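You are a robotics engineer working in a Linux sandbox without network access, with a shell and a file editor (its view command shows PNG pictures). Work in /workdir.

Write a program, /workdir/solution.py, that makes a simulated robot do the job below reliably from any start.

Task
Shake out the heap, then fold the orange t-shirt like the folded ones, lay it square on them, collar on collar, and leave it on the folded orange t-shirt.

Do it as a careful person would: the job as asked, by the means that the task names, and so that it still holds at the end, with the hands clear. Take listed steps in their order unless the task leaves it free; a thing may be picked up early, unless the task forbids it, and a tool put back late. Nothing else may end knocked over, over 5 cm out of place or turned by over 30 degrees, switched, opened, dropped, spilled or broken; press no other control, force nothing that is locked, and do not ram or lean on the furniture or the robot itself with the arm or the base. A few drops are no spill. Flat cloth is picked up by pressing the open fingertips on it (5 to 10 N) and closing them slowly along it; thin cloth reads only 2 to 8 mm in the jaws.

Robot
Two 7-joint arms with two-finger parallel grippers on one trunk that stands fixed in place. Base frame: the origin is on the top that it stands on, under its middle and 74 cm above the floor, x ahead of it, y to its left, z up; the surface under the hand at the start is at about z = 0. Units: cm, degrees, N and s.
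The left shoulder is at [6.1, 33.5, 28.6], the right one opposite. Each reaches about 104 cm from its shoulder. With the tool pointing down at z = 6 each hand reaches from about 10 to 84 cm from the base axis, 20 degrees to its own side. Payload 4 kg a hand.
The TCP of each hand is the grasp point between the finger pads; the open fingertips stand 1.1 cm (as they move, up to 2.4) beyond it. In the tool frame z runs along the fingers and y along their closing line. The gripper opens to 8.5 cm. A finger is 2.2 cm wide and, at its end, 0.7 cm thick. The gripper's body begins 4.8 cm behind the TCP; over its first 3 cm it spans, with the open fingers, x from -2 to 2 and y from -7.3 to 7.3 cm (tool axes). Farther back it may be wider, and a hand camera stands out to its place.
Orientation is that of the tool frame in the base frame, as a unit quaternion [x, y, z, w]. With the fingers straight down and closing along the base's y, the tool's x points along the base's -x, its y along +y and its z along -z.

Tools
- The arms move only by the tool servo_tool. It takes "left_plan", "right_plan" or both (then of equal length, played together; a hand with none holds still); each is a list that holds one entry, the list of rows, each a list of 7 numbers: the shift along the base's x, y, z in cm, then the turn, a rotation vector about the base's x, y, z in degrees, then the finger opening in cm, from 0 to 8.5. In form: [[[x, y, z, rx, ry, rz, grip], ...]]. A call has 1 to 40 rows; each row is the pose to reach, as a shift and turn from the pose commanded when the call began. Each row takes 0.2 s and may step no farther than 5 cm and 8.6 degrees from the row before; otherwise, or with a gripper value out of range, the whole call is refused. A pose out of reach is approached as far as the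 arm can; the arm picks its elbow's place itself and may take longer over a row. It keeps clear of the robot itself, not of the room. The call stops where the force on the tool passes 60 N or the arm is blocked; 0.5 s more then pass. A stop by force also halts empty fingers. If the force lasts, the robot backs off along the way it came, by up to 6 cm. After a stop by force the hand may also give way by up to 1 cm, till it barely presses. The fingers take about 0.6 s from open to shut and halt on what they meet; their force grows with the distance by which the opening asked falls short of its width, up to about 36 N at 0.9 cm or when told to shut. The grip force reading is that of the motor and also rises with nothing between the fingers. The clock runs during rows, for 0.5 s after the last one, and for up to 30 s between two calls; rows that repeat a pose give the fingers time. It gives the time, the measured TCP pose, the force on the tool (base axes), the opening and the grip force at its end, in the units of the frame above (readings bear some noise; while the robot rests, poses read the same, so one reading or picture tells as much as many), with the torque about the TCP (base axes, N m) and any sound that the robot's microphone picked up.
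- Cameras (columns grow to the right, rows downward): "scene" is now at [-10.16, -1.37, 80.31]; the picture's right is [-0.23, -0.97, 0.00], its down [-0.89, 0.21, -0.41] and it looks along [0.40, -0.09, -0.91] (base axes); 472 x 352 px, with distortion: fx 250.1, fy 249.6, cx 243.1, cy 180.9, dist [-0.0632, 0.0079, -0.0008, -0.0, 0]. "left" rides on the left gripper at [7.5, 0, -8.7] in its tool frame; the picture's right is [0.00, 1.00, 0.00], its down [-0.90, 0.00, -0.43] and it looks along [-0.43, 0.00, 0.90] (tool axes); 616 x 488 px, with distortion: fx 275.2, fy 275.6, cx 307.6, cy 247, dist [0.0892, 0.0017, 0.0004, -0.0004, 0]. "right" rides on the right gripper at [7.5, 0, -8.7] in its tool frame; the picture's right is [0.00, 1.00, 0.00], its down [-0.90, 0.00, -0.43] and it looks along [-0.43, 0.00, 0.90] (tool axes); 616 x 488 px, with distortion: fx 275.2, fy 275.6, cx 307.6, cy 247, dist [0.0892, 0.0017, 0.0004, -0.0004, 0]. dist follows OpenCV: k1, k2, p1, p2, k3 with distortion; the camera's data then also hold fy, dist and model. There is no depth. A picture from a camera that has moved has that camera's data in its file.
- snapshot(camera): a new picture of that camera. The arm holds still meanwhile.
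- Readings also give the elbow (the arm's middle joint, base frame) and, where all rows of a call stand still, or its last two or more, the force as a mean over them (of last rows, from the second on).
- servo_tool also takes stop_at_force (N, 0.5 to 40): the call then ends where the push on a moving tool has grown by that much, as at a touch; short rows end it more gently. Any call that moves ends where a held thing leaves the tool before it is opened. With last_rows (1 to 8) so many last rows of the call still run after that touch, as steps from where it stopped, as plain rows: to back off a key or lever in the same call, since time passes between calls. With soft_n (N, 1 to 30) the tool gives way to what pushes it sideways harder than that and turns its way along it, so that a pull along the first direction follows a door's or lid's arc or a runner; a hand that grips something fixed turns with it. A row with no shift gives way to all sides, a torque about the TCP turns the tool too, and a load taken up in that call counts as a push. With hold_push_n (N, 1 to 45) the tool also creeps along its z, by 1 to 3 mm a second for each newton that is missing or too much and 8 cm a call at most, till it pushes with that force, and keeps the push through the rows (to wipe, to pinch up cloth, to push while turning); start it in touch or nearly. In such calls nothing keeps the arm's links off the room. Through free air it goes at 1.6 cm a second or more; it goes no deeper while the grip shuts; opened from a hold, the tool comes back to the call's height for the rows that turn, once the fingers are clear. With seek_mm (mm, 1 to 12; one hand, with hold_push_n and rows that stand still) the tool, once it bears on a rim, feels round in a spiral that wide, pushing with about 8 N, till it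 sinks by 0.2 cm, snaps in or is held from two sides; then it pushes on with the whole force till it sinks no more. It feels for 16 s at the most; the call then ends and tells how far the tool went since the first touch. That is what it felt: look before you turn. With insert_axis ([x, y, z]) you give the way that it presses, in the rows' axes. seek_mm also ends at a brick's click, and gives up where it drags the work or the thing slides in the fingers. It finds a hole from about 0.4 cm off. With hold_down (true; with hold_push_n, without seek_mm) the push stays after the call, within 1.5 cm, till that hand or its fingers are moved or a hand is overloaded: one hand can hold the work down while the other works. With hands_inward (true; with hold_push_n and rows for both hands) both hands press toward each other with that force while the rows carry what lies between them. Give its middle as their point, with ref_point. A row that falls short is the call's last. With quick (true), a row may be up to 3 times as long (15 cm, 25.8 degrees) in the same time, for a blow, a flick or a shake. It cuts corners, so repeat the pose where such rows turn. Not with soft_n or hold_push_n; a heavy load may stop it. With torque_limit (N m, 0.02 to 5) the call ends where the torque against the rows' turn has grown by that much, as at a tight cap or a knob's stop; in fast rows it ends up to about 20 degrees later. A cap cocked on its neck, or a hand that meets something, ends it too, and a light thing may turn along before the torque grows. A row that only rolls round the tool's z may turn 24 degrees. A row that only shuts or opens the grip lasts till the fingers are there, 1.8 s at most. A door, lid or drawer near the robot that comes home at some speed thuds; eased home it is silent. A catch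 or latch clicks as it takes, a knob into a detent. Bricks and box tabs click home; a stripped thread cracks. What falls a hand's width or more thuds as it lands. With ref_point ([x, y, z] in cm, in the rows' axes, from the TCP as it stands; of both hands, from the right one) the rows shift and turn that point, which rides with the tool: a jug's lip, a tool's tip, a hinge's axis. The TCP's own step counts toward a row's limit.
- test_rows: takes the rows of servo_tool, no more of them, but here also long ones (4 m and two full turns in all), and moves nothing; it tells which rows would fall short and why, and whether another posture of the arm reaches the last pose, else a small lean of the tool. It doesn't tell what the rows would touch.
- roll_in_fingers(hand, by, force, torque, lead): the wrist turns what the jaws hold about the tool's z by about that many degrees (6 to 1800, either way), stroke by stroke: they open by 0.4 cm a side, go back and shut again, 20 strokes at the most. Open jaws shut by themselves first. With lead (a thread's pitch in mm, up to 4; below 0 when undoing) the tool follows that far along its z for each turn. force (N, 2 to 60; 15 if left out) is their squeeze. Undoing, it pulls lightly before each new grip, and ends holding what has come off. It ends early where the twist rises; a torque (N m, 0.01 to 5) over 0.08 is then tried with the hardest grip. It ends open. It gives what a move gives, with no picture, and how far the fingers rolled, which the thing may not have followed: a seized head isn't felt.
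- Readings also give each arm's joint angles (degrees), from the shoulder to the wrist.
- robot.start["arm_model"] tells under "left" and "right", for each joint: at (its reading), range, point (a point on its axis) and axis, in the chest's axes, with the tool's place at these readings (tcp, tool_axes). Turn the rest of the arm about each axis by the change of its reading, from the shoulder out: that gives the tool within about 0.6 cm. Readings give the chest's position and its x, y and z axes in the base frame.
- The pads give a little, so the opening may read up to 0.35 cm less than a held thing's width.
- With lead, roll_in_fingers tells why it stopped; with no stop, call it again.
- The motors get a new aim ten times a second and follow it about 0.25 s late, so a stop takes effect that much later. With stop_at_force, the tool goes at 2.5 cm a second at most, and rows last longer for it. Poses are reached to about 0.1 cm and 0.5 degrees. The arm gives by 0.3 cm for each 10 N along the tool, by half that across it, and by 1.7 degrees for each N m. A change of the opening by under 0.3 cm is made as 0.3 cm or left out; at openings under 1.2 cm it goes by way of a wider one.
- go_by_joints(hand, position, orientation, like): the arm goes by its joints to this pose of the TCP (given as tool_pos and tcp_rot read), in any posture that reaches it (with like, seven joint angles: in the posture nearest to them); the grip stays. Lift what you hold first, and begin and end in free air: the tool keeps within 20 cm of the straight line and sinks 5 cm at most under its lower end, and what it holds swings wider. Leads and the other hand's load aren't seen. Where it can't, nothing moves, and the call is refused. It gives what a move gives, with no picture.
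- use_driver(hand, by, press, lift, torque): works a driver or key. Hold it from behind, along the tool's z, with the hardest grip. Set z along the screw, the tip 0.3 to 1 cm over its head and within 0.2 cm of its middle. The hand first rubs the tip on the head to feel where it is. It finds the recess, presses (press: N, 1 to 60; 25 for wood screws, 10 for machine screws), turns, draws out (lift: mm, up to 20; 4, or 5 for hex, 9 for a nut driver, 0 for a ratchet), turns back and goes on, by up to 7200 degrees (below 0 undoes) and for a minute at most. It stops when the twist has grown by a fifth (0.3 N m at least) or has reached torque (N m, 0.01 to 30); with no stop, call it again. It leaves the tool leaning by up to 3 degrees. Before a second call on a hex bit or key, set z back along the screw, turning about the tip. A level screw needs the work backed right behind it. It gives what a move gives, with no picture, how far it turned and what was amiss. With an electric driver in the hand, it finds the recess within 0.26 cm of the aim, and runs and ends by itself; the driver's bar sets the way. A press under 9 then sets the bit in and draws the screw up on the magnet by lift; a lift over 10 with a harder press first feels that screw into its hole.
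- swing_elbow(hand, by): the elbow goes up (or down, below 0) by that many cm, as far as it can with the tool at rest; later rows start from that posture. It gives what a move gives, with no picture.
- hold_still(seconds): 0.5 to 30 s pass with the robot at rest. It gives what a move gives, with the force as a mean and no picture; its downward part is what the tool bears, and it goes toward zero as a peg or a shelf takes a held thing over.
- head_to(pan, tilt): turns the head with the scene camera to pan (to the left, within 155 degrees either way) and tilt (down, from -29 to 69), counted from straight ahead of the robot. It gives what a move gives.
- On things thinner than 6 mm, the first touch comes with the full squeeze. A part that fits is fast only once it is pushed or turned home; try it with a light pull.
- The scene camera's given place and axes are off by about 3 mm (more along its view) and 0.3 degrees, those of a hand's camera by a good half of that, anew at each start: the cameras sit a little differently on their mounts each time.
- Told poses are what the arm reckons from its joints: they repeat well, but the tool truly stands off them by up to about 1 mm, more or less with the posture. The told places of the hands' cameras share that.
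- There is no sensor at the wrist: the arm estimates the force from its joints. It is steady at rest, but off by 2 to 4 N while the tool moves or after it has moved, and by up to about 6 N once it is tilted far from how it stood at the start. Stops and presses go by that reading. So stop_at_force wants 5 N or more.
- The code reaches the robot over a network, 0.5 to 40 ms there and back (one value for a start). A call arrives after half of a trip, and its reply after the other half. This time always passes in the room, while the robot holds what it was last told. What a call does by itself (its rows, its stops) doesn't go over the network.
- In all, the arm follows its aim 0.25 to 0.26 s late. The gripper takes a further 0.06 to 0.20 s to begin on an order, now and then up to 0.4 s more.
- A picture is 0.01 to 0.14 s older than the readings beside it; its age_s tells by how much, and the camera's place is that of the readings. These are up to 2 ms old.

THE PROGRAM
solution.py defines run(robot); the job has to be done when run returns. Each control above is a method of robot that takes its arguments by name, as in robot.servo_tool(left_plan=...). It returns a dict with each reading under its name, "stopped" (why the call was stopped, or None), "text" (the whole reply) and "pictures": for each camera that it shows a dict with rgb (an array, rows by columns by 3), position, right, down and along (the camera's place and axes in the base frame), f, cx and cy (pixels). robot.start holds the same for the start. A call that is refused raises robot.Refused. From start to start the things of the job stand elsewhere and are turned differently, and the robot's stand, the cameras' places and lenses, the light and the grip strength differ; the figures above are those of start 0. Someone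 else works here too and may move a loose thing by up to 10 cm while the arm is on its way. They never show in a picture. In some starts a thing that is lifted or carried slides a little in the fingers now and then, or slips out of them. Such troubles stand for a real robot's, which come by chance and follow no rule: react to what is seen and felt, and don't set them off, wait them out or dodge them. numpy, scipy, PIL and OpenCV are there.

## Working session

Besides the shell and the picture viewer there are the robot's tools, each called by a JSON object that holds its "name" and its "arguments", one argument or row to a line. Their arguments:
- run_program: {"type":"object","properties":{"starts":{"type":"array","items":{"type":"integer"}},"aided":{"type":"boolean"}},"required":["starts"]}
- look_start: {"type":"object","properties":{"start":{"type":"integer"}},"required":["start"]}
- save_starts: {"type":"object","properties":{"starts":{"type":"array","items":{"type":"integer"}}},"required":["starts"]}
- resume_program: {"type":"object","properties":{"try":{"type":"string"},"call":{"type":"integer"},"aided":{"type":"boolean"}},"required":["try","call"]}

Start 0 reads:
time_s: 0.0
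left_tool_pos: [44.27, 12.47, 31.92]
left_tcp_rot: [0.0, 1.0, 0.0, 0.0]
left_contact_force: [0.0, 0.0, 0.0]
left_moment: [0.0, 0.0, 0.0]
left_finger_gap: 8.53
left_gripper_force: 0.0
left_joint angles: [6.3, 20.3, -31.5, 82.5, 10.6, 80.1, 141.9]
left_elbow: [20.31, 32.1, 68.2]
right_tool_pos: [51.24, -35.13, 29.12]
right_tcp_rot: [-0.001, 1.0, 0.0, 0.0]
right_contact_force: [0.0, 0.0, 0.0]
right_moment: [0.0, 0.0, 0.0]
right_finger_gap: 8.53
right_gripper_force: 0.0
right_joint angles: [39.4, 32.4, 70.8, 85.4, -30.5, 83.8, -148.0]
right_elbow: [24.41, -19.09, 63.82]
chest position: [0.01, 0.0, 28.59]
chest axes: [[1.0, 0.0, 0.0], [0.0, 1.0, 0.0], [0.0, 0.0, 1.0]]
head pan, tilt: [-13.2, 65.6]
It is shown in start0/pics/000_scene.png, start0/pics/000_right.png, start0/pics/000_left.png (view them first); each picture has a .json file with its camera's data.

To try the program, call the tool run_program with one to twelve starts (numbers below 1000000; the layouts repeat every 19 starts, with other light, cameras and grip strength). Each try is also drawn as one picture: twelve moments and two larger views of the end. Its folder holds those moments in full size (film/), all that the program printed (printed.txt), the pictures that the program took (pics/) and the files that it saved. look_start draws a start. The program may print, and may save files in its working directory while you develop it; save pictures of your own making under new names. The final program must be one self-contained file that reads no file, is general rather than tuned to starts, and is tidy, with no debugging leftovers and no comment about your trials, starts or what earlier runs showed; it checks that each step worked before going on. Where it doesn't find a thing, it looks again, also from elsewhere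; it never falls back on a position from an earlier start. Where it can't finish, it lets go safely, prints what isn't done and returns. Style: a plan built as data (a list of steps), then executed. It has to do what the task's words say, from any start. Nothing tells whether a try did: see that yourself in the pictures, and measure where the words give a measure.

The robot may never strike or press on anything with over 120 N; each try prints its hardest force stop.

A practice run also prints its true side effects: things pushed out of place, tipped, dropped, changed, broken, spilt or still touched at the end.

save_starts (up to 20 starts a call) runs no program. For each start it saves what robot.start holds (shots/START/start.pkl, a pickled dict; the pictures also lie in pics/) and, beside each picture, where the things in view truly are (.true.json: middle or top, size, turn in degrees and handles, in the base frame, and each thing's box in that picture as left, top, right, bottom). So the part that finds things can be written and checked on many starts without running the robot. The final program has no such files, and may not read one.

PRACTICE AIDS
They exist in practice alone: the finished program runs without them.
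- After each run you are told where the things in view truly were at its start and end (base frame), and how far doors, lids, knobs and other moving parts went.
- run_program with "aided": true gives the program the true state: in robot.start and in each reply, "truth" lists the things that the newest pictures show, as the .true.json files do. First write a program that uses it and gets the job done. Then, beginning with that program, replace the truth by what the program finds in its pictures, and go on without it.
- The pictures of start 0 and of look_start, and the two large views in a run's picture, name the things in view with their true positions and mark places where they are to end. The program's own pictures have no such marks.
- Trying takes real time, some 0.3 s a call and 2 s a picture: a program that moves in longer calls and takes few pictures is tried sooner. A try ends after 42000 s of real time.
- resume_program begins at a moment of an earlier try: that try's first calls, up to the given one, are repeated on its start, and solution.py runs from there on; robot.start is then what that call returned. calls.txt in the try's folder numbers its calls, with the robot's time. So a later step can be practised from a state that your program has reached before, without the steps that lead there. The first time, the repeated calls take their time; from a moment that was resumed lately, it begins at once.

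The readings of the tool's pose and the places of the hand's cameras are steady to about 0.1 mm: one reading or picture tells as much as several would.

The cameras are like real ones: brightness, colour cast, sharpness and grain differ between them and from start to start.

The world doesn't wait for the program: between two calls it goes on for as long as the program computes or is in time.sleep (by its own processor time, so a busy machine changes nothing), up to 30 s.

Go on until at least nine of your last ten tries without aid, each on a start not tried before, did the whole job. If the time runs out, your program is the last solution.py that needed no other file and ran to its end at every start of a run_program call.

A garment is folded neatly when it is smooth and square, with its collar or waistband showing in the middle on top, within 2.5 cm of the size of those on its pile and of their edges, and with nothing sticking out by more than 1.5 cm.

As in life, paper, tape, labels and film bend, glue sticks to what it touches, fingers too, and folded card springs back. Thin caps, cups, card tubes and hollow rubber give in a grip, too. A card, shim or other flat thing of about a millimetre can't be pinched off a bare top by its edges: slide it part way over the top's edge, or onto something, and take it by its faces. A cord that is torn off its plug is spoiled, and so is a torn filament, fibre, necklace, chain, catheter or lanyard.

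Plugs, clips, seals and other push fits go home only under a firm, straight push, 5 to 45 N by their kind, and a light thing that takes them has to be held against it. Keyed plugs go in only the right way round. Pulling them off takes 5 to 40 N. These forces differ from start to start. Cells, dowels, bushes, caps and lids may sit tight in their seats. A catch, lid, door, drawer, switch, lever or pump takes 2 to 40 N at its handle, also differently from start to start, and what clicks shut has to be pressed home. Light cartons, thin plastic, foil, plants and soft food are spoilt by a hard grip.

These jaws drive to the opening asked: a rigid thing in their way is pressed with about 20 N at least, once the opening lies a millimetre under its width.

```bash
cd /workdir; ls -laR . | head -50; cat start0/pics/*.json; nproc; free -g; python3 -c "import cv2,scipy,numpy;print(cv2.__version__,scipy.__version__,numpy.__version__)"; pip list 2>/dev/null
```

```text
.:
total 16
drwxr-xr-x  4 agent agent 4096 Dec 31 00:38 .
drwxr-xr-x 22 root  root  4096 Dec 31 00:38 ..
drwxr-xr-x  2 agent agent 4096 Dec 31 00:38 pics
drwxr-xr-x  3 agent agent 4096 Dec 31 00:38 start0

./pics:
total 8
drwxr-xr-x 2 agent agent 4096 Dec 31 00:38 .
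drwxr-xr-x 4 agent agent 4096 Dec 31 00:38 ..

./start0:
total 12
drwxr-xr-x 3 agent agent 4096 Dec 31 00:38 .
drwxr-xr-x 4 agent agent 4096 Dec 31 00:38 ..
drwxr-xr-x 2 agent agent 4096 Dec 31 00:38 pics

./start0/pics:
total 924
drwxr-xr-x 2 agent agent   4096 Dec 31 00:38 .
drwxr-xr-x 3 agent agent   4096 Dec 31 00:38 ..
-rw-r--r-- 1 agent agent    270 Jan  1  1970 000_left.json
-rw-r--r-- 1 agent agent 305569 Jan  1  1970 000_left.png
-rw-r--r-- 1 agent agent    271 Jan  1  1970 000_right.json
-rw-r--r-- 1 agent agent 358768 Jan  1  1970 000_right.png
-rw-r--r-- 1 agent agent    274 Jan  1  1970 000_scene.json
-rw-r--r-- 1 agent agent 254606 Jan  1  1970 000_scene.png
{"position": [36.77, 12.45, 40.67], "right": [-0.0008, 1.0, 0.0001], "down": [0.9029, 0.0006, 0.4299], "along": [0.4299, 0.0004, -0.9029], "f": 275.2, "cx": 307.6, "cy": 247.0, "fy": 275.6, "dist": [0.0892, 0.0017, 0.0004, -0.0004, 0], "model": "radial", "age_s": 0.032}{"position": [43.63, -35.12, 37.79], "right": [-0.003, 1.0, -0.0009], "down": [0.9031, 0.0031, 0.4295], "along": [0.4295, 0.0005, -0.9031], "f": 275.2, "cx": 307.6, "cy": 247.0, "fy": 275.6, "dist": [0.0892, 0.0017, 0.0004, -0.0004, 0], "model": "radial", "age_s": 0.039}{"position": [-10.16, -1.37, 80.31], "right": [-0.2289, -0.9735, 0.0], "down": [-0.8866, 0.2084, -0.4128], "along": [0.4018, -0.0945, -0.9108], "f": 250.1, "cx": 243.1, "cy": 180.9, "fy": 249.6, "dist": [-0.0632, 0.0079, -0.0008, -0.0, 0], "model": "radial", "age_s": 0.016}2
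               total        used        free      shared  buff/cache   available
Mem:               3           0           3           0           0           3
Swap:              0           0           0
4.12.0 1.16.1 2.3.5
```

View /workdir/start0/pics/000_scene.png

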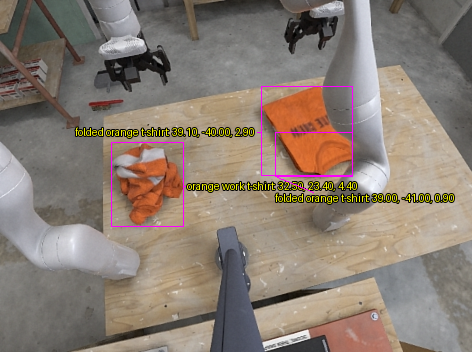

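View /workdir/start0/pics/000_right.png

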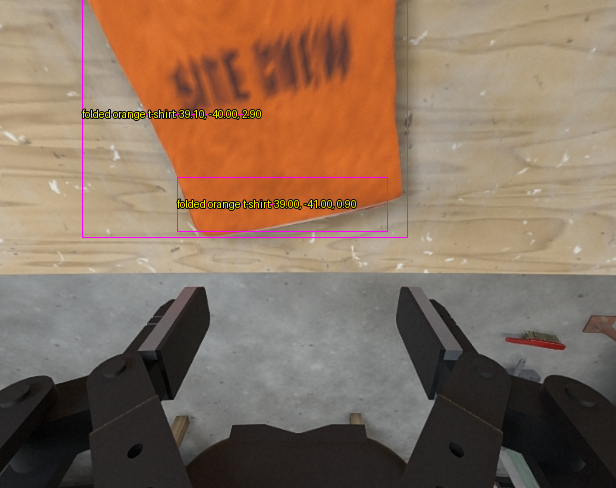

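View /workdir/start0/pics/000_left.png

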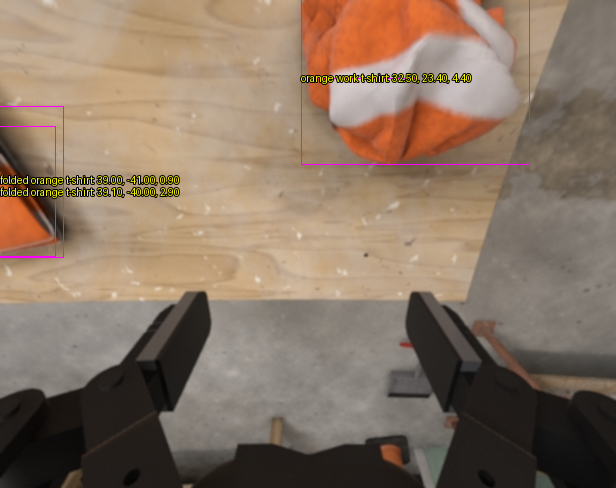

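{"name": "save_starts", "arguments": {
  "starts": [0,1,2,3,4,5,6,7,8,9,10,11,12,13,14,15,16,17,18,19]
}}

```text
shots/0: start.pkl, pics/000_scene.true.json, pics/000_right.true.json, pics/000_left.true.json
shots/1: start.pkl, pics/000_scene.true.json, pics/000_right.true.json, pics/000_left.true.json
shots/2: start.pkl, pics/000_scene.true.json, pics/000_right.true.json, pics/000_left.true.json
shots/3: start.pkl, pics/000_scene.true.json, pics/000_right.true.json, pics/000_left.true.json
shots/4: start.pkl, pics/000_scene.true.json, pics/000_right.true.json, pics/000_left.true.json
shots/5: start.pkl, pics/000_scene.true.json, pics/000_right.true.json, pics/000_left.true.json
shots/6: start.pkl, pics/000_scene.true.json, pics/000_right.true.json, pics/000_left.true.json
shots/7: start.pkl, pics/000_scene.true.json, pics/000_right.true.json, pics/000_left.true.json
shots/8: start.pkl, pics/000_scene.true.json, pics/000_right.true.json, pics/000_left.true.json
shots/9: start.pkl, pics/000_scene.true.json, pics/000_right.true.json, pics/000_left.true.json
shots/10: start.pkl, pics/000_scene.true.json, pics/000_right.true.json, pics/000_left.true.json
shots/11: start.pkl, pics/000_scene.true.json, pics/000_right.true.json, pics/000_left.true.json
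shots/12: start.pkl, pics/000_scene.true.json, pics/000_right.true.json, pics/000_left.true.json
shots/13: start.pkl, pics/000_scene.true.json, pics/000_right.true.json, pics/000_left.true.json
shots/14: start.pkl, pics/000_scene.true.json, pics/000_right.true.json, pics/000_left.true.json
shots/15: start.pkl, pics/000_scene.true.json, pics/000_right.true.json, pics/000_left.true.json
shots/16: start.pkl, pics/000_scene.true.json, pics/000_right.true.json, pics/000_left.true.json
shots/17: start.pkl, pics/000_scene.true.json, pics/000_right.true.json, pics/000_left.true.json
shots/18: start.pkl, pics/000_scene.true.json, pics/000_right.true.json, pics/000_left.true.json
shots/19: start.pkl, pics/000_scene.true.json, pics/000_right.true.json, pics/000_left.true.json
```

{"name": "look_start", "arguments": {
  "start": 1
}}

```text
time_s: 0.0
left_tool_pos: [47.73, 58.02, 26.77]
left_tcp_rot: [0.0, 1.0, 0.0, 0.0]
left_contact_force: [0.0, 0.0, 0.0]
left_moment: [0.0, 0.0, 0.0]
left_finger_gap: 8.53
left_gripper_force: 0.2
left_joint angles: [-14.0, 27.0, 27.2, 80.8, -12.4, 75.2, -138.2]
left_elbow: [24.71, 38.3, 65.91]
right_tool_pos: [36.9, 7.27, 32.74]
right_tcp_rot: [0.0, 1.0, 0.0, 0.0]
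right_contact_force: [0.0, 0.0, 0.0]
right_moment: [0.0, 0.0, 0.0]
right_finger_gap: 8.53
right_gripper_force: 0.0
right_joint angles: [52.9, 27.4, 1.1, 66.6, -0.5, 86.0, 128.1]
right_elbow: [18.12, -17.89, 65.92]
chest position: [-0.0, 0.01, 28.59]
chest axes: [[1.0, 0.0, 0.0], [0.0, 1.0, 0.0], [0.0, 0.0, 1.0]]
head pan, tilt: [27.9, 55.7]
pictures: runs/002_start1/pics/000_scene.png, runs/002_start1/pics/000_right.png, runs/002_start1/pics/000_left.png
```

```bash
cd /workdir; for i in 0 1 2 3; do cat shots/$i/pics/000_scene.true.json; echo; done; python3 -c "
import pickle
d=pickle.load(open('shots/0/start.pkl','rb'))
for k,v in d.items():
    if k=='pictures':
        for c,p in v.items(): print(c,{a:(b if a!='rgb' else b.shape) for a,b in p.items()})
    else: print(k,v)
"
python3 -c "
import cv2,numpy as np
ims=[cv2.imread(f'shots/{i}/pics/000_scene.png') for i in range(20)]
print([i.shape for i in ims])
ims=[cv2.putText(cv2.resize(im,(472,352)),str(i),(5,25),0,1,(0,255,0),2) for i,im in enumerate(ims)]
cv2.imwrite('pics/a.png',np.vstack([np.hstack(ims[r*3:r*3+3]) for r in range(3)]))
ims.append(ims[0]*0)
cv2.imwrite('pics/b.png',np.vstack([np.hstack(ims[r*3:r*3+3]) for r in range(3,7)]))
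"
```

```text
{"time_s": 0.0, "things": [{"name": "pile", "top": [38.8, -40.0, 3.5], "size": [28.0, 36.0], "yaw": 101.0}, {"name": "orange work t-shirt", "centre": [32.5, 23.4, 4.4], "corners": [[38.5, 33.2, 0.3], [17.1, 28.0, 0.7], [26.7, 11.6, 0.9], [40.8, 18.1, 6.2]], "top_z": 14.5, "own_corners": [[30.6, 32.6, 0.4], [34.6, 22.6, 0.2], [18.8, 29.8, 1.2], [37.6, 30.9, 0.1]], "lies_open": 0.12, "neck": [30.8, 12.0, 0.4], "box": [111, 142, 183, 226]}, {"name": "folded orange t-shirt", "centre": [39.1, -40.0, 2.9], "size": [28.6, 37.2, 2.0], "yaw": 102.0, "tilt": 0, "foot_top_z": [2.0, 3.9], "box": [261, 86, 352, 175]}, {"name": "folded orange t-shirt", "centre": [39.0, -41.0, 0.9], "size": [28.6, 37.2, 2.0], "yaw": 100.0, "tilt": 0, "foot_top_z": [-0.4, 2.2], "box": [275, 132, 352, 176]}]}
{"time_s": 0.0, "things": [{"name": "pile", "top": [46.5, 14.9, 3.5], "size": [28.0, 36.0], "yaw": 80.0}, {"name": "orange work t-shirt", "centre": [36.5, 82.2, 4.4], "corners": [[22.8, 90.7, 0.7], [25.2, 75.2, 0.2], [43.0, 74.8, 6.2], [44.8, 90.0, 0.3]], "top_z": 14.4, "own_corners": [[37.0, 91.6, 0.4], [38.2, 80.9, 0.2], [24.9, 92.0, 1.2], [43.4, 88.1, 0.1]], "lies_open": 0.12, "neck": [31.7, 71.7, 0.4], "box": [124, 121, 154, 165]}, {"name": "folded orange t-shirt", "centre": [46.8, 14.7, 2.9], "size": [28.6, 37.2, 2.0], "yaw": 81.0, "tilt": 0, "foot_top_z": [2.0, 3.9], "box": [237, 142, 320, 215]}, {"name": "folded orange t-shirt", "centre": [46.4, 14.5, 0.9], "size": [28.6, 37.2, 2.0], "yaw": 78.0, "tilt": 0, "foot_top_z": [-0.4, 2.2], "box": [247, 169, 321, 217]}]}
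{"time_s": 0.0, "things": [{"name": "pile", "top": [38.2, 2.3, 3.5], "size": [28.0, 36.0], "yaw": 77.0}, {"name": "orange work t-shirt", "centre": [31.6, 65.1, 4.4], "corners": [[34.6, 76.1, 0.3], [15.5, 65.1, 0.7], [25.8, 53.3, 0.2], [41.1, 62.3, 6.2]], "top_z": 14.4, "own_corners": [[27.2, 73.3, 0.4], [33.8, 64.8, 0.2], [16.7, 67.3, 1.2], [34.4, 73.7, 0.1]], "lies_open": 0.12, "neck": [33.1, 53.7, 0.4], "box": [133, 123, 184, 173]}, {"name": "folded orange t-shirt", "centre": [38.5, 2.2, 2.9], "size": [28.6, 37.2, 2.0], "yaw": 79.0, "tilt": 0, "foot_top_z": [2.0, 3.9], "box": [250, 141, 352, 237]}, {"name": "folded orange t-shirt", "centre": [38.1, 1.7, 0.9], "size": [28.6, 37.2, 2.0], "yaw": 76.0, "tilt": 0, "foot_top_z": [-0.4, 2.2], "box": [274, 177, 353, 238]}]}
{"time_s": 0.0, "things": [{"name": "pile", "top": [36.6, -28.1, 3.5], "size": [28.0, 36.0], "yaw": 87.0}, {"name": "orange work t-shirt", "centre": [29.0, 29.3, 4.4], "corners": [[15.7, 38.4, 0.7], [19.8, 19.9, 0.9], [35.2, 21.7, 6.2], [37.6, 36.8, 0.3]], "top_z": 14.5, "own_corners": [[29.9, 38.7, 0.4], [30.7, 27.9, 0.2], [17.8, 39.6, 1.2], [36.1, 34.9, 0.1]], "lies_open": 0.12, "neck": [23.8, 19.0, 0.4], "box": [130, 164, 193, 230]}, {"name": "folded orange t-shirt", "centre": [36.9, -28.2, 2.9], "size": [28.6, 37.2, 2.0], "yaw": 88.0, "tilt": 0, "foot_top_z": [2.0, 3.9], "box": [278, 137, 359, 220]}, {"name": "folded orange t-shirt", "centre": [36.4, -28.3, 0.9], "size": [28.6, 37.2, 2.0], "yaw": 86.0, "tilt": 0, "foot_top_z": [-0.4, 2.2], "box": [280, 143, 356, 221]}]}
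stopped None
text time_s: 0.0
left_tool_pos: [44.27, 12.47, 31.92]
left_tcp_rot: [0.0, 1.0, 0.0, 0.0]
left_contact_force: [0.0, 0.0, 0.0]
left_moment: [0.0, 0.0, 0.0]
left_finger_gap: 8.53
left_gripper_force: 0.0
left_joint angles: [6.3, 20.3, -31.5, 82.5, 10.6, 80.1, 141.9]
left_elbow: [20.31, 32.1, 68.2]
right_tool_pos: [51.24, -35.13, 29.12]
right_tcp_rot: [-0.001, 1.0, 0.0, 0.0]
right_contact_force: [0.0, 0.0, 0.0]
right_moment: [0.0, 0.0, 0.0]
right_finger_gap: 8.53
right_gripper_force: 0.0
right_joint angles: [39.4, 32.4, 70.8, 85.4, -30.5, 83.8, -148.0]
right_elbow: [24.41, -19.09, 63.82]
chest position: [0.01, 0.0, 28.59]
chest axes: [[1.0, 0.0, 0.0], [0.0, 1.0, 0.0], [0.0, 0.0, 1.0]]
head pan, tilt: [-13.2, 65.6]
time_s 0.0
left_tool_pos [44.27, 12.47, 31.92]
left_tcp_rot [0.0, 1.0, 0.0, 0.0]
left_contact_force [0.0, 0.0, 0.0]
left_moment [0.0, 0.0, 0.0]
left_finger_gap 8.53
left_gripper_force 0.0
left_joint angles [6.3, 20.3, -31.5, 82.5, 10.6, 80.1, 141.9]
left_elbow [20.31, 32.1, 68.2]
right_tool_pos [51.24, -35.13, 29.12]
right_tcp_rot [-0.001, 1.0, 0.0, 0.0]
right_contact_force [0.0, 0.0, 0.0]
right_moment [0.0, 0.0, 0.0]
right_finger_gap 8.53
right_gripper_force 0.0
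right_joint angles [39.4, 32.4, 70.8, 85.4, -30.5, 83.8, -148.0]
right_elbow [24.41, -19.09, 63.82]
chest position [0.01, 0.0, 28.59]
chest axes [[1.0, 0.0, 0.0], [0.0, 1.0, 0.0], [0.0, 0.0, 1.0]]
head pan, tilt [-13.2, 65.6]
scene {'position': array([-10.16,  -1.37,  80.31]), 'right': array([-0.2289, -0.9735,  0.    ]), 'down': array([-0.8866,  0.2084, -0.4128]), 'along': array([ 0.4018, -0.0945, -0.9108]), 'f': 250.1, 'cx': 243.1, 'cy': 180.9, 'fy': 249.6, 'dist': array([-0.0632,  0.0079, -0.0008, -0.    ,  0.    ]), 'model': 'radial', 'age_s': 0.016, 'rgb': (352, 472, 3)}
right {'position': array([ 43.63, -35.12,  37.79]), 'right': array([-3.e-03,  1.e+00, -9.e-04]), 'down': array([0.9031, 0.0031, 0.4295]), 'along': array([ 4.295e-01,  5.000e-04, -9.031e-01]), 'f': 275.2, 'cx': 307.6, 'cy': 247.0, 'fy': 275.6, 'dist': array([ 0.0892,  0.0017,  0.0004, -0.0004,  0.    ]), 'model': 'radial', 'age_s': 0.039, 'rgb': (488, 616, 3)}
left {'position': array([36.77, 12.45, 40.67]), 'right': array([-8.e-04,  1.e+00,  1.e-04]), 'down': array([9.029e-01, 6.000e-04, 4.299e-01]), 'along': array([ 4.299e-01,  4.000e-04, -9.029e-01]), 'f': 275.2, 'cx': 307.6, 'cy': 247.0, 'fy': 275.6, 'dist': array([ 0.0892,  0.0017,  0.0004, -0.0004,  0.    ]), 'model': 'radial', 'age_s': 0.032, 'rgb': (488, 616, 3)}
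arm_model {'left': {'at': [6.3, 20.31, -31.51, 82.53, 10.64, 80.14, 141.94], 'range': [[-175.0, 175.0], [-126.0, 126.0], [-175.0, 175.0], [2.0, 145.0], [-175.0, 175.0], [-117.0, 117.0], [-175.0, 175.0]], 'point': [[6.0, 33.0, -12.83], [6.06, 33.53, 0.0], [13.39, 33.37, 19.73], [20.27, 32.06, 39.58], [36.08, 18.9, 36.12], [44.28, 12.45, 34.31], [44.27, 12.45, 17.56]], 'axis': [[0.0, 0.0, -1.0], [0.1098, 0.994, 0.0], [0.345, -0.0381, 0.9378], [0.5808, 0.7935, -0.1814], [0.7759, -0.6071, -0.1714], [0.6163, 0.7875, 0.0004], [0.0001, 0.0005, -1.0]], 'slides': [False, False, False, False, False, False, False], 'tcp': [44.27, 12.46, 3.36], 'tool_axes': [[-1.0, -0.0002, -0.0001], [-0.0002, 1.0, 0.0005], [0.0001, 0.0005, -1.0]]}, 'right': {'at': [39.37, 32.39, 70.75, 85.4, -30.54, 83.8, -148.04], 'range': [[-175.0, 175.0], [-126.0, 126.0], [-175.0, 175.0], [2.0, 145.0], [-175.0, 175.0], [-117.0, 117.0], [-175.0, 175.0]], 'point': [[6.0, -33.0, -12.83], [6.34, -33.42, 0.0], [15.46, -26.76, 17.77], [24.43, -19.13, 35.21], [42.29, -29.57, 32.63], [51.25, -35.11, 31.49], [51.25, -35.1, 14.74]], 'axis': [[0.0, 0.0, 1.0], [-0.6343, 0.7731, 0.0], [-0.4141, -0.3397, -0.8444], [0.4072, 0.7605, -0.5057], [-0.8447, 0.5243, 0.1082], [0.5273, 0.8497, -0.0006], [0.0005, 0.0004, 1.0]], 'slides': [False, False, False, False, False, False, False], 'tcp': [51.24, -35.11, 0.54], 'tool_axes': [[-1.0, -0.0024, 0.0006], [-0.0024, 1.0, -0.0004], [-0.0005, -0.0004, -1.0]]}}
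[(352, 472, 3), (352, 472, 3), (352, 472, 3), (352, 472, 3), (352, 472, 3), (352, 472, 3), (352, 472, 3), (352, 472, 3), (352, 472, 3), (352, 472, 3), (352, 472, 3), (352, 472, 3), (352, 472, 3), (352, 472, 3), (352, 472, 3), (352, 472, 3), (352, 472, 3), (352, 472, 3), (352, 472, 3), (352, 472, 3)]
```

View /workdir/pics/a.png

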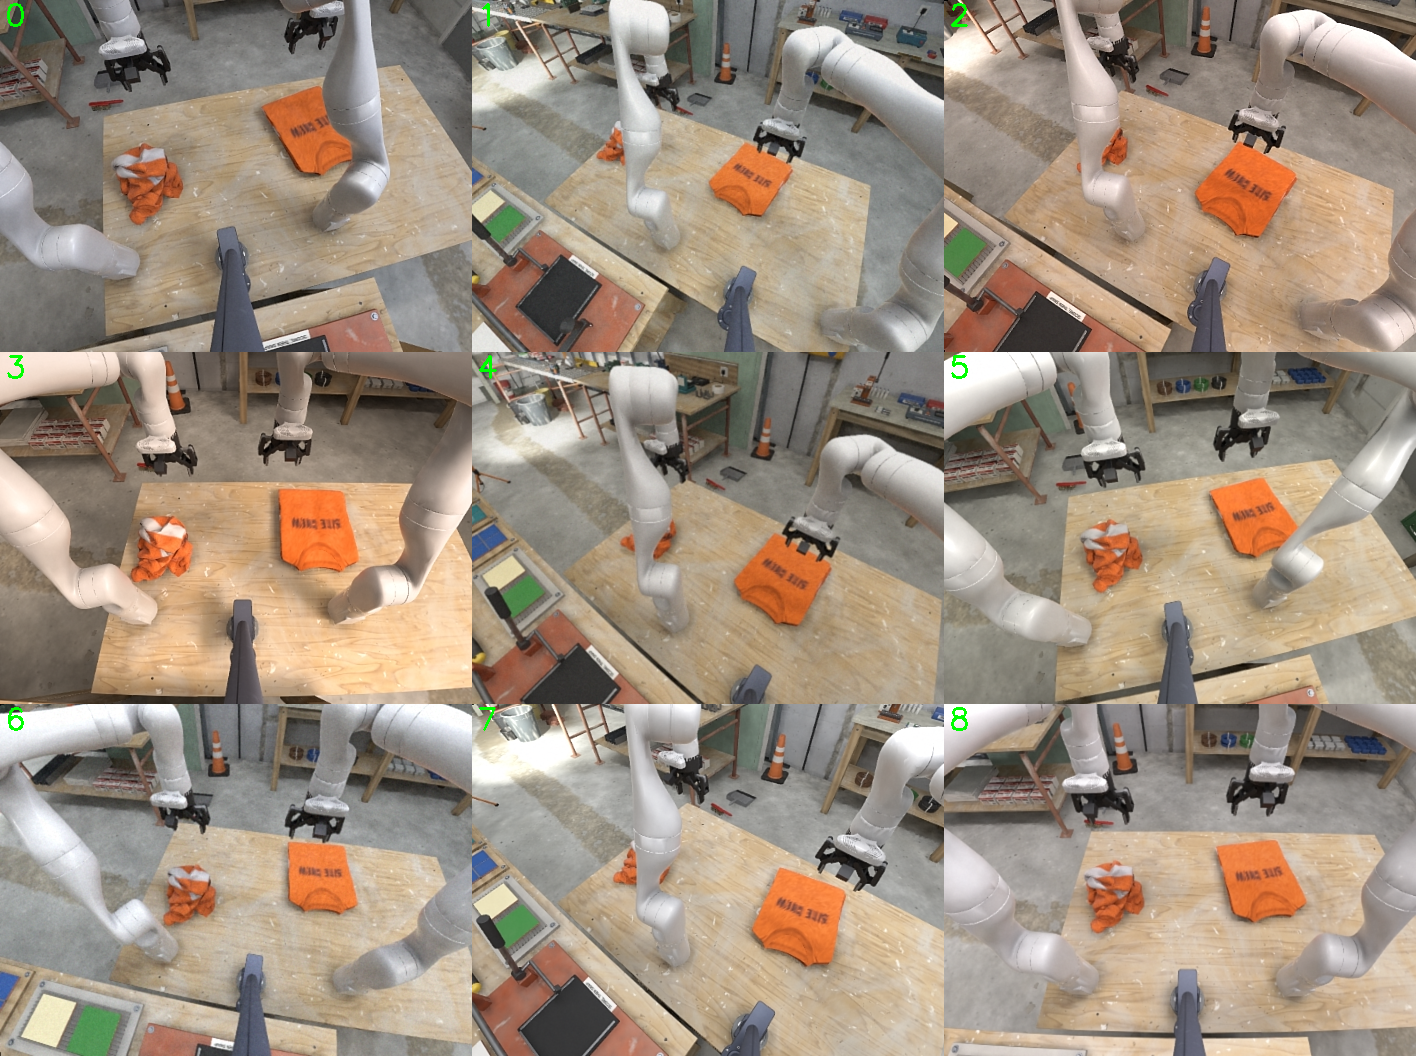

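View /workdir/pics/b.png

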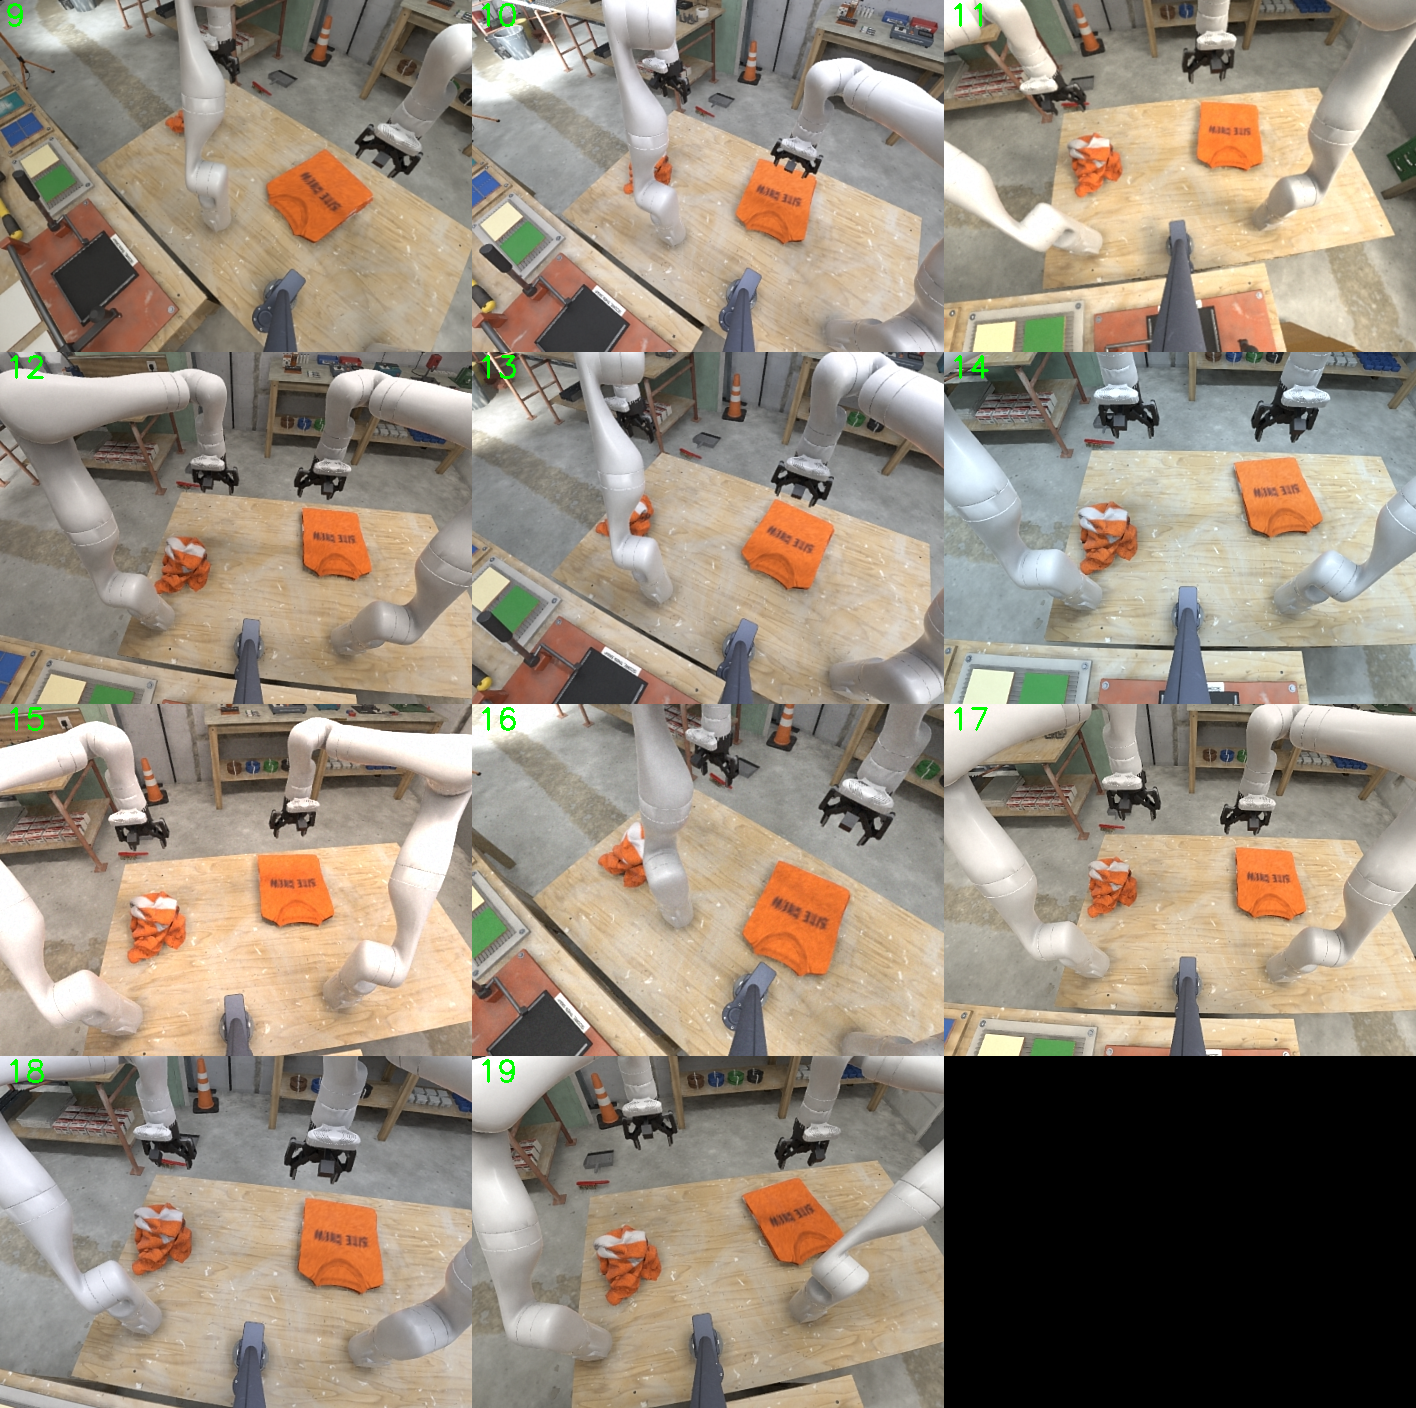

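```bash
cd /workdir; python3 -c "
import json,numpy as np,pickle
for i in range(20):
    T={}
    for c in ['scene','left','right']:
        for t in json.load(open(f'shots/{i}/pics/000_{c}.true.json'))['things']:
            T.setdefault(t['name'],t)
    h=T['orange work t-shirt'];p=T['pile']
    c=np.array(h['centre']);oc=np.array(h['own_corners'])-c;n=np.array(h['neck'])-c
    a=np.degrees(np.arctan2(n[1],n[0]))
    R=np.array([[np.cos(np.radians(-a)),-np.sin(np.radians(-a))],[np.sin(np.radians(-a)),np.cos(np.radians(-a))]])
    d=pickle.load(open(f'shots/{i}/start.pkl','rb'))
    print(i,p['top'],p['yaw'],'heap',h['centre'],h['top_z'],round(a),np.round(oc[:,:2]@R.T,1).tolist(),list(T.keys())[3:],d['pictures']['scene']['position'],d['pictures']['scene']['f'])
"
mkdir -p dev; cat > dev/cam.py <<'E'
import numpy as np,cv2,json
def project(p,P):
    P=np.asarray(P,float);d=P-np.asarray(p['position'])
    z=d@np.asarray(p['along']);x=d@np.asarray(p['right'])/z;y=d@np.asarray(p['down'])/z
    k1,k2,p1,p2,k3=p['dist'];r=x*x+y*y;g=1+k1*r+k2*r*r+k3*r**3
    u=x*g+2*p1*x*y+p2*(r+2*x*x);v=y*g+p1*(r+2*y*y)+2*p2*x*y
    uv=np.stack([u*p['f']+p['cx'],v*p['fy']+p['cy']],-1)
    uv[(z<1)|(r>3)]=-1e4
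    return uv
def top(p,x0=-30,x1=80,y0=-90,y1=120,s=4,z=0):
    X,Y=np.meshgrid(np.arange(x1,x0,-1/s),np.arange(y1,y0,-1/s),indexing='ij')
    uv=project(p,np.stack([X,Y,X*0+z],-1)).astype(np.float32)
    return cv2.remap(p['rgb'],uv[...,0],uv[...,1],cv2.INTER_CUBIC)
def grid(im,x1,y1,s,step=10):
    im=im.copy()
    H,W=im.shape[:2]
    for x in range(-200,200,step):
        r=int((x1-x)*s)
        if 0<=r<H:
            im[r,::4]=(0,0,255);cv2.putText(im,str(x),(0,r),0,.35,(0,255,255),1)
    for y in range(-200,200,step):
        c=int((y1-y)*s)
        if 0<=c<W:
            im[::4,c]=(0,0,255);cv2.putText(im,str(y),(c,10),0,.35,(0,255,255),1)
    return im
def load(path):
    p=json.load(open(path[:-4]+'.json'));p['rgb']=cv2.imread(path)[...,::-1].copy()
    for k in('position','right','down','along'):p[k]=np.array(p[k])
    return p
def save(n,im):cv2.imwrite(n,im[...,::-1])
E
cd dev; python3 -c "
from cam import *
ims=[grid(top(load(f'../shots/{i}/pics/000_scene.png')),80,120,4) for i in (0,1,3,9,11,16)]
save('../pics/a.png',np.vstack([np.hstack(ims[r*2:r*2+2]) for r in range(3)]))
"
```

```text
0 [38.8, -40.0, 3.5] 101.0 heap [32.5, 23.4, 4.4] 14.5 -98 [[-8.8, -3.2], [0.5, 2.2], [-4.3, -14.5], [-8.2, 3.9]] [] [-10.16  -1.37  80.31] 250.1
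1 [46.5, 14.9, 3.5] 80.0 heap [36.5, 82.2, 4.4] 14.4 -115 [[-8.8, -3.5], [0.5, 2.1], [-4.1, -14.6], [-8.2, 3.8]] [] [-9.7   3.34 81.45] 205.9
2 [38.2, 2.3, 3.5] 77.0 heap [31.6, 65.1, 4.4] 14.4 -83 [[-8.7, -3.3], [0.6, 2.1], [-4.1, -14.5], [-8.2, 3.9]] [] [-10.02   2.97  80.95] 231.8
3 [36.6, -28.1, 3.5] 87.0 heap [29.0, 29.3, 4.4] 14.5 -117 [[-8.8, -3.4], [0.5, 2.1], [-4.1, -14.6], [-8.2, 3.8]] [] [-9.48e+00 -3.00e-02  8.08e+01] 237.5
4 [42.6, 9.3, 3.5] 85.0 heap [29.0, 66.4, 4.4] 14.5 -120 [[-8.8, -3.4], [0.5, 2.1], [-4.2, -14.6], [-8.3, 3.8]] [] [-9.71  4.48 82.22] 229.1
5 [38.2, -39.4, 3.5] 96.0 heap [33.2, 20.6, 4.4] 14.5 -98 [[-8.8, -3.3], [0.5, 2.2], [-4.2, -14.6], [-8.3, 3.9]] [] [-9.38 -1.3  80.88] 228.6
6 [47.8, -23.2, 3.5] 94.0 heap [30.2, 30.7, 4.4] 14.4 -101 [[-8.8, -3.5], [0.4, 2.1], [-4.2, -14.6], [-8.3, 3.7]] [] [-9.33  1.15 81.04] 217.0
7 [43.4, 5.9, 3.5] 100.0 heap [27.8, 69.6, 4.4] 14.5 -98 [[-8.8, -3.3], [0.5, 2.2], [-4.3, -14.5], [-8.2, 3.9]] [] [-10.19   4.4   81.63] 247.8
8 [44.3, -27.9, 3.5] 98.0 heap [37.2, 28.5, 4.4] 14.5 -94 [[-8.8, -3.3], [0.6, 2.1], [-4.2, -14.5], [-8.2, 3.9]] [] [-9.080e+00  7.000e-02  8.121e+01] 244.1
9 [37.9, 11.9, 3.5] 75.0 heap [33.5, 74.9, 4.4] 14.5 -128 [[-8.8, -3.4], [0.5, 2.1], [-4.2, -14.6], [-8.3, 3.8]] [] [-11.04   4.56  81.  ] 232.4
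10 [40.4, 4.4, 3.5] 97.0 heap [24.9, 62.2, 4.4] 14.5 -83 [[-8.7, -3.3], [0.6, 2.1], [-4.2, -14.5], [-8.2, 4.0]] [] [-10.     3.72  81.37] 214.2
11 [45.3, -27.8, 3.5] 77.0 heap [39.3, 31.9, 4.4] 14.5 -104 [[-8.9, -3.3], [0.5, 2.2], [-4.3, -14.5], [-8.3, 4.0]] [] [-10.03  -0.86  80.35] 213.6
12 [46.7, -33.1, 3.5] 89.0 heap [28.1, 30.0, 4.4] 14.5 -114 [[-8.8, -3.3], [0.5, 2.2], [-4.2, -14.5], [-8.3, 3.9]] [] [-8.86  0.88 81.52] 211.3
13 [43.8, -2.8, 3.5] 83.0 heap [27.7, 61.7, 4.4] 14.5 -121 [[-8.8, -3.4], [0.5, 2.1], [-4.1, -14.6], [-8.2, 3.8]] [] [-9.74  3.01 81.23] 230.9
14 [46.3, -34.3, 3.5] 97.0 heap [28.1, 29.9, 4.4] 14.5 -102 [[-8.8, -3.4], [0.5, 2.2], [-4.2, -14.5], [-8.2, 3.9]] [] [-9.74  0.11 80.55] 242.6
15 [48.0, -28.0, 3.5] 84.0 heap [37.5, 26.6, 4.4] 14.5 -110 [[-8.8, -3.3], [0.5, 2.1], [-4.2, -14.6], [-8.2, 3.9]] [] [-8.61 -0.86 81.83] 241.0
16 [28.8, 1.1, 3.5] 99.0 heap [13.6, 60.9, 4.4] 14.5 -127 [[-8.8, -3.4], [0.5, 2.1], [-4.2, -14.5], [-8.2, 3.9]] [] [-10.98   3.96  80.67] 249.8
17 [42.3, -34.4, 3.5] 86.0 heap [39.1, 33.8, 4.4] 14.4 -103 [[-8.9, -3.4], [0.4, 2.2], [-4.2, -14.5], [-8.3, 3.9]] [] [-9.11  0.15 81.17] 213.8
18 [40.8, -26.7, 3.5] 86.0 heap [34.8, 36.9, 4.4] 14.5 -97 [[-8.8, -3.4], [0.4, 2.2], [-4.2, -14.6], [-8.3, 3.9]] [] [-9.25  0.93 81.09] 258.9
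19 [38.8, -40.0, 3.5] 101.0 heap [32.5, 23.4, 4.4] 14.5 -98 [[-8.8, -3.2], [0.5, 2.2], [-4.3, -14.5], [-8.2, 3.9]] [] [-9.39 -1.14 80.98] 248.4
```

View /workdir/pics/a.png

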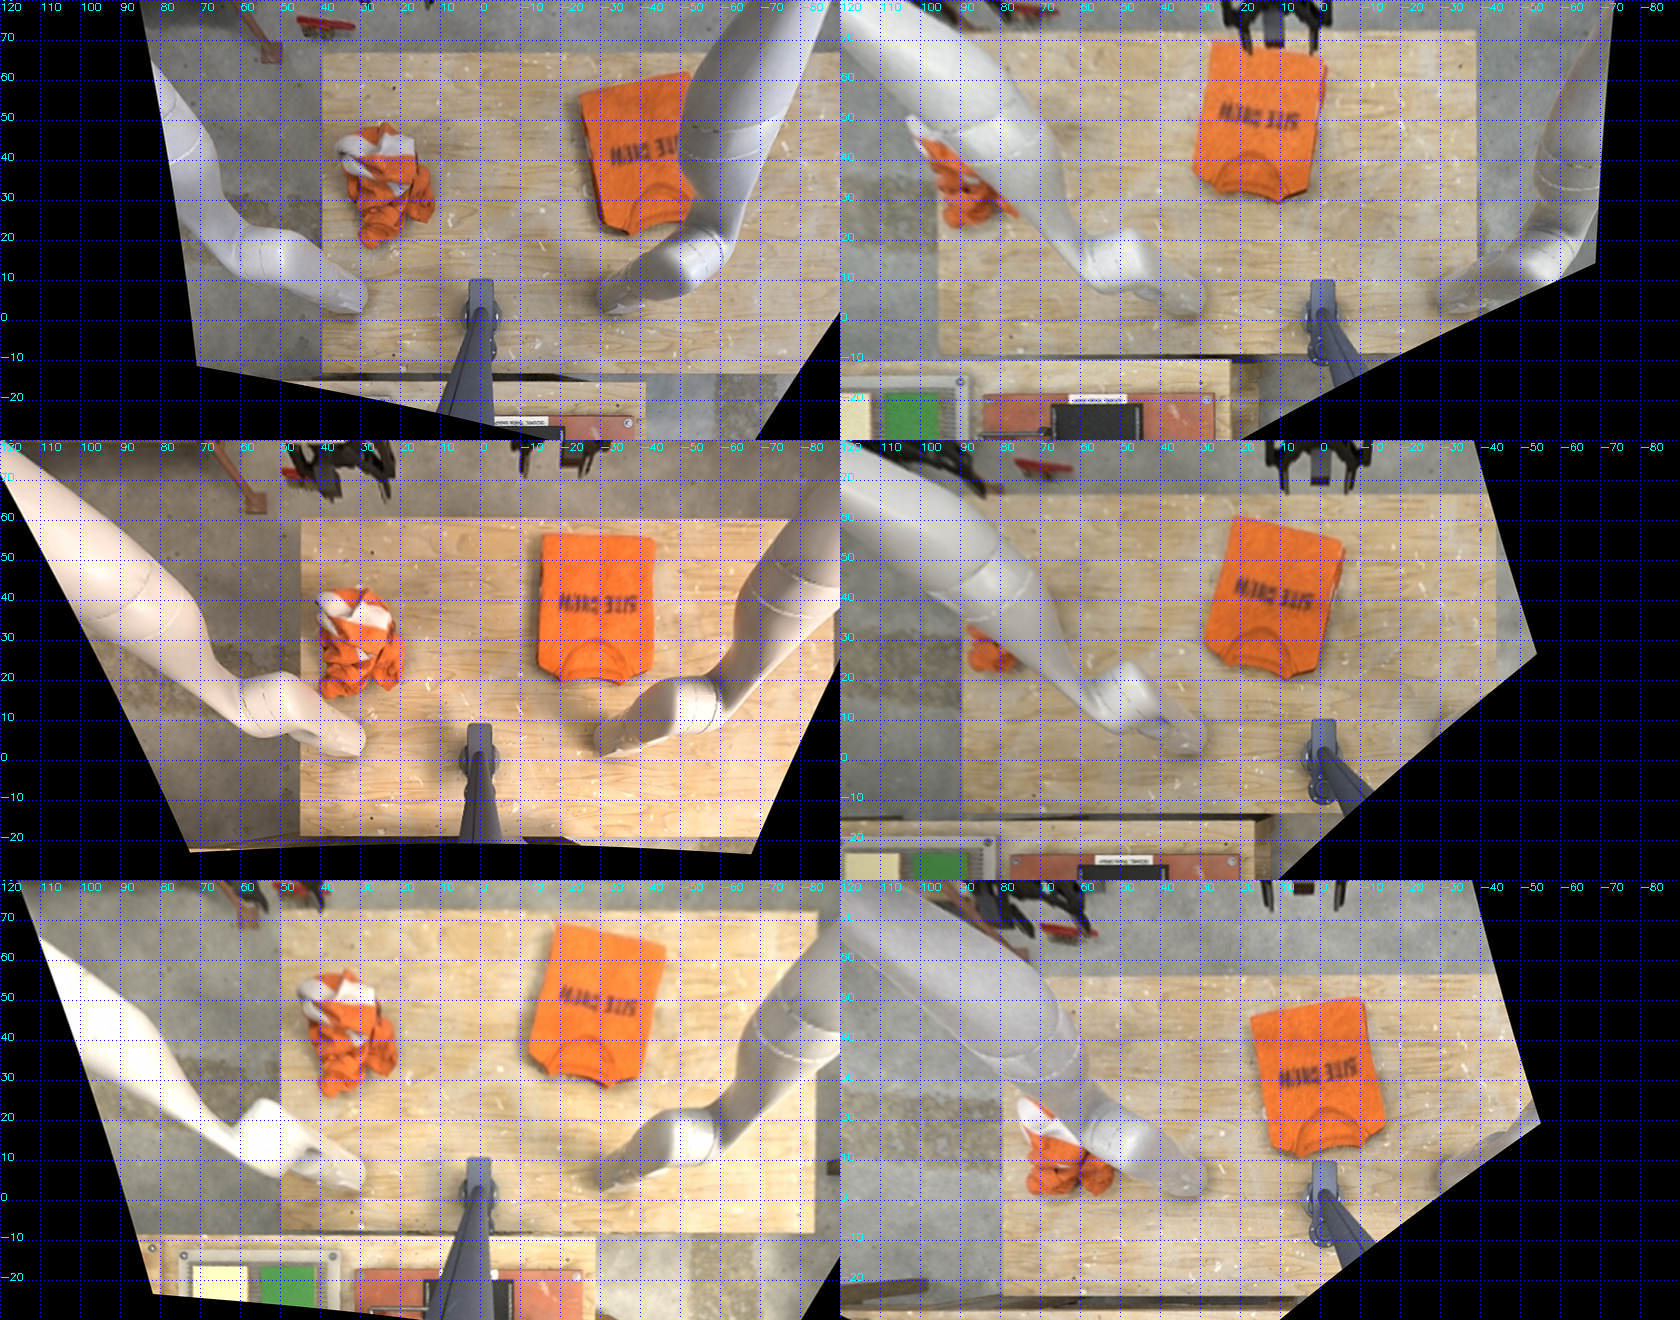

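```bash
cd /workdir; which gcc cc g++ clang tcc rustc go as ld; python3 --version; python3 -c "
import pkgutil;print([m.name for m in pkgutil.iter_modules() if 'site-packages' in str(m.module_finder) or 'dist-packages' in str(m.module_finder)])"; lscpu | head -20; df -h /workdir
cat > dev/base.py <<'E'
import time, json
import numpy as np, cv2
from scipy.spatial.transform import Rotation as Rot, Slerp
HANDS=('left','right')
def unit(v):
    v=np.asarray(v,float);return v/np.linalg.norm(v)
def frame(z,y):
    z=unit(z);y=np.asarray(y,float);y=unit(y-z*(y@z))
    return Rot.from_matrix(np.stack([np.cross(y,z),y,z],1))
def down(yaw=0):
    return Rot.from_euler('z',yaw,degrees=True)*frame([0,0,-1],[0,1,0])
class Bot:
    def __init__(s,robot):
        s.r=robot;s.last=robot.start;s.t0=time.time()
        s.grip={h:(8.5 if s.last[h+'_finger_gap']>8 else 0 if s.last[h+'_finger_gap']<1.2 else s.last[h+'_finger_gap']) for h in HANDS}
    def pos(s,h):return np.array(s.last[h+'_tool_pos'])
    def rot(s,h):return Rot.from_quat(s.last[h+'_tcp_rot'])
    def log(s,tag=''):
        l=s.last
        print(f"[{time.time()-s.t0:.0f}s sim {l['time_s']}] {tag} stop={l.get('stopped')}",*[f"\n   {h} {l[h+'_tool_pos']} F{l[h+'_contact_force']} gap {l[h+'_finger_gap']} q{l[h+'_joint angles']}" for h in HANDS],flush=True)
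        for t in l.get('truth',[]) if isinstance(l.get('truth'),list) else []:
            if 'own_corners' in t:print('   truth',t)
    def path(s,ways,step=4.5,turn=8,**kw):
        """ways: list of dict hand->(pos,rot,grip), optional 'n'"""
        cur={h:(s.pos(h),s.rot(h),s.grip[h]) for h in HANDS}
        used=[h for h in HANDS if any(h in w for w in ways)]
        rows={h:[] for h in used}
        for w in ways:
            nx={h:tuple(c if v is None else v for c,v in zip(cur[h],(tuple(w.get(h,()))+(None,)*3)[:3])) for h in HANDS}
            n=w.get('n',1)
            for h in used:
                n=max(n,int(np.ceil(np.linalg.norm(np.array(nx[h][0])-cur[h][0])/step)),int(np.ceil(np.degrees((nx[h][1]*cur[h][1].inv()).magnitude())/turn)))
            for h in used:
                d=(nx[h][1]*cur[h][1].inv()).as_rotvec()
                for i in range(1,n+1):
                    rows[h].append((cur[h][0]+(np.array(nx[h][0])-cur[h][0])*i/n,Rot.from_rotvec(d*i/n)*cur[h][1],nx[h][2]))
            cur={h:(np.array(nx[h][0],float),)+nx[h][1:] for h in HANDS}
        N=len(rows[used[0]])
        for a in range(0,N,40):
            plan={}
            for h in used:
                p0,r0=s.pos(h),s.rot(h)
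                plan[h+'_plan']=[[[*map(float,p-p0),*map(float,(r*r0.inv()).as_rotvec(degrees=True)),float(g)] for p,r,g in rows[h][a:a+40]]]
                s.grip[h]=rows[h][a:a+40][-1][2]
            s.last=s.r.servo_tool(**plan,**kw)
            if s.last['stopped']:break
        s.log('path')
        return s.last
    def move(s,n=1,left=None,right=None,**kw):
        w={'n':n}
        if left is not None:w['left']=left
        if right is not None:w['right']=right
        return s.path([w],**kw)
    def snap(s,c):
        o=s.r.snapshot(camera=c)
        for t in o.get('truth',[]) if isinstance(o.get('truth'),list) else []:
            if 'own_corners' in t:print('   truth',t)
        return o['pictures'][c]
    def head(s,pan,tilt):
        s.last=s.r.head_to(pan=pan,tilt=tilt);s.log('head')
E
cat > dev/mk.sh <<'E'
#!/bin/bash
cat /workdir/dev/base.py - > /workdir/solution.py
E
chmod +x dev/mk.sh
dev/mk.sh <<'E'
def run(robot):
    b=Bot(robot)
    print(robot.start.get('truth'))
    r=b.move(left=([32,23,25],down(0)),right=([36,-40,32],down(0)))
    print(r['text'],r.keys(),r['pictures'].keys())
    b.snap('left');b.snap('right');b.log()
    b.move(left=([38,24,9],down(0)))
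    b.move(left=([38,24,9],down(0),0),n=5)
    b.move(left=([38,20,55],down(0),0))
    b.snap('scene');b.log()
E
```

```text
Python 3.13.15
['OpenGL', 'PIL', 'absl', 'etils', 'fsspec', 'glfw', 'importlib_resources', 'mujoco', 'numpy', 'scipy', 'typing_extensions', 'zipp']
Filesystem      Size  Used Avail Use% Mounted on
/dev/vda        252G  1.4G   80G   2% /which: no gcc in (/usr/local/sbin:/usr/local/bin:/usr/sbin:/usr/bin:/sbin:/bin)
which: no cc in (/usr/local/sbin:/usr/local/bin:/usr/sbin:/usr/bin:/sbin:/bin)
which: no g++ in (/usr/local/sbin:/usr/local/bin:/usr/sbin:/usr/bin:/sbin:/bin)
which: no clang in (/usr/local/sbin:/usr/local/bin:/usr/sbin:/usr/bin:/sbin:/bin)
which: no tcc in (/usr/local/sbin:/usr/local/bin:/usr/sbin:/usr/bin:/sbin:/bin)
which: no rustc in (/usr/local/sbin:/usr/local/bin:/usr/sbin:/usr/bin:/sbin:/bin)
which: no go in (/usr/local/sbin:/usr/local/bin:/usr/sbin:/usr/bin:/sbin:/bin)
which: no as in (/usr/local/sbin:/usr/local/bin:/usr/sbin:/usr/bin:/sbin:/bin)
which: no ld in (/usr/local/sbin:/usr/local/bin:/usr/sbin:/usr/bin:/sbin:/bin)
bash: lscpu: command not found
```

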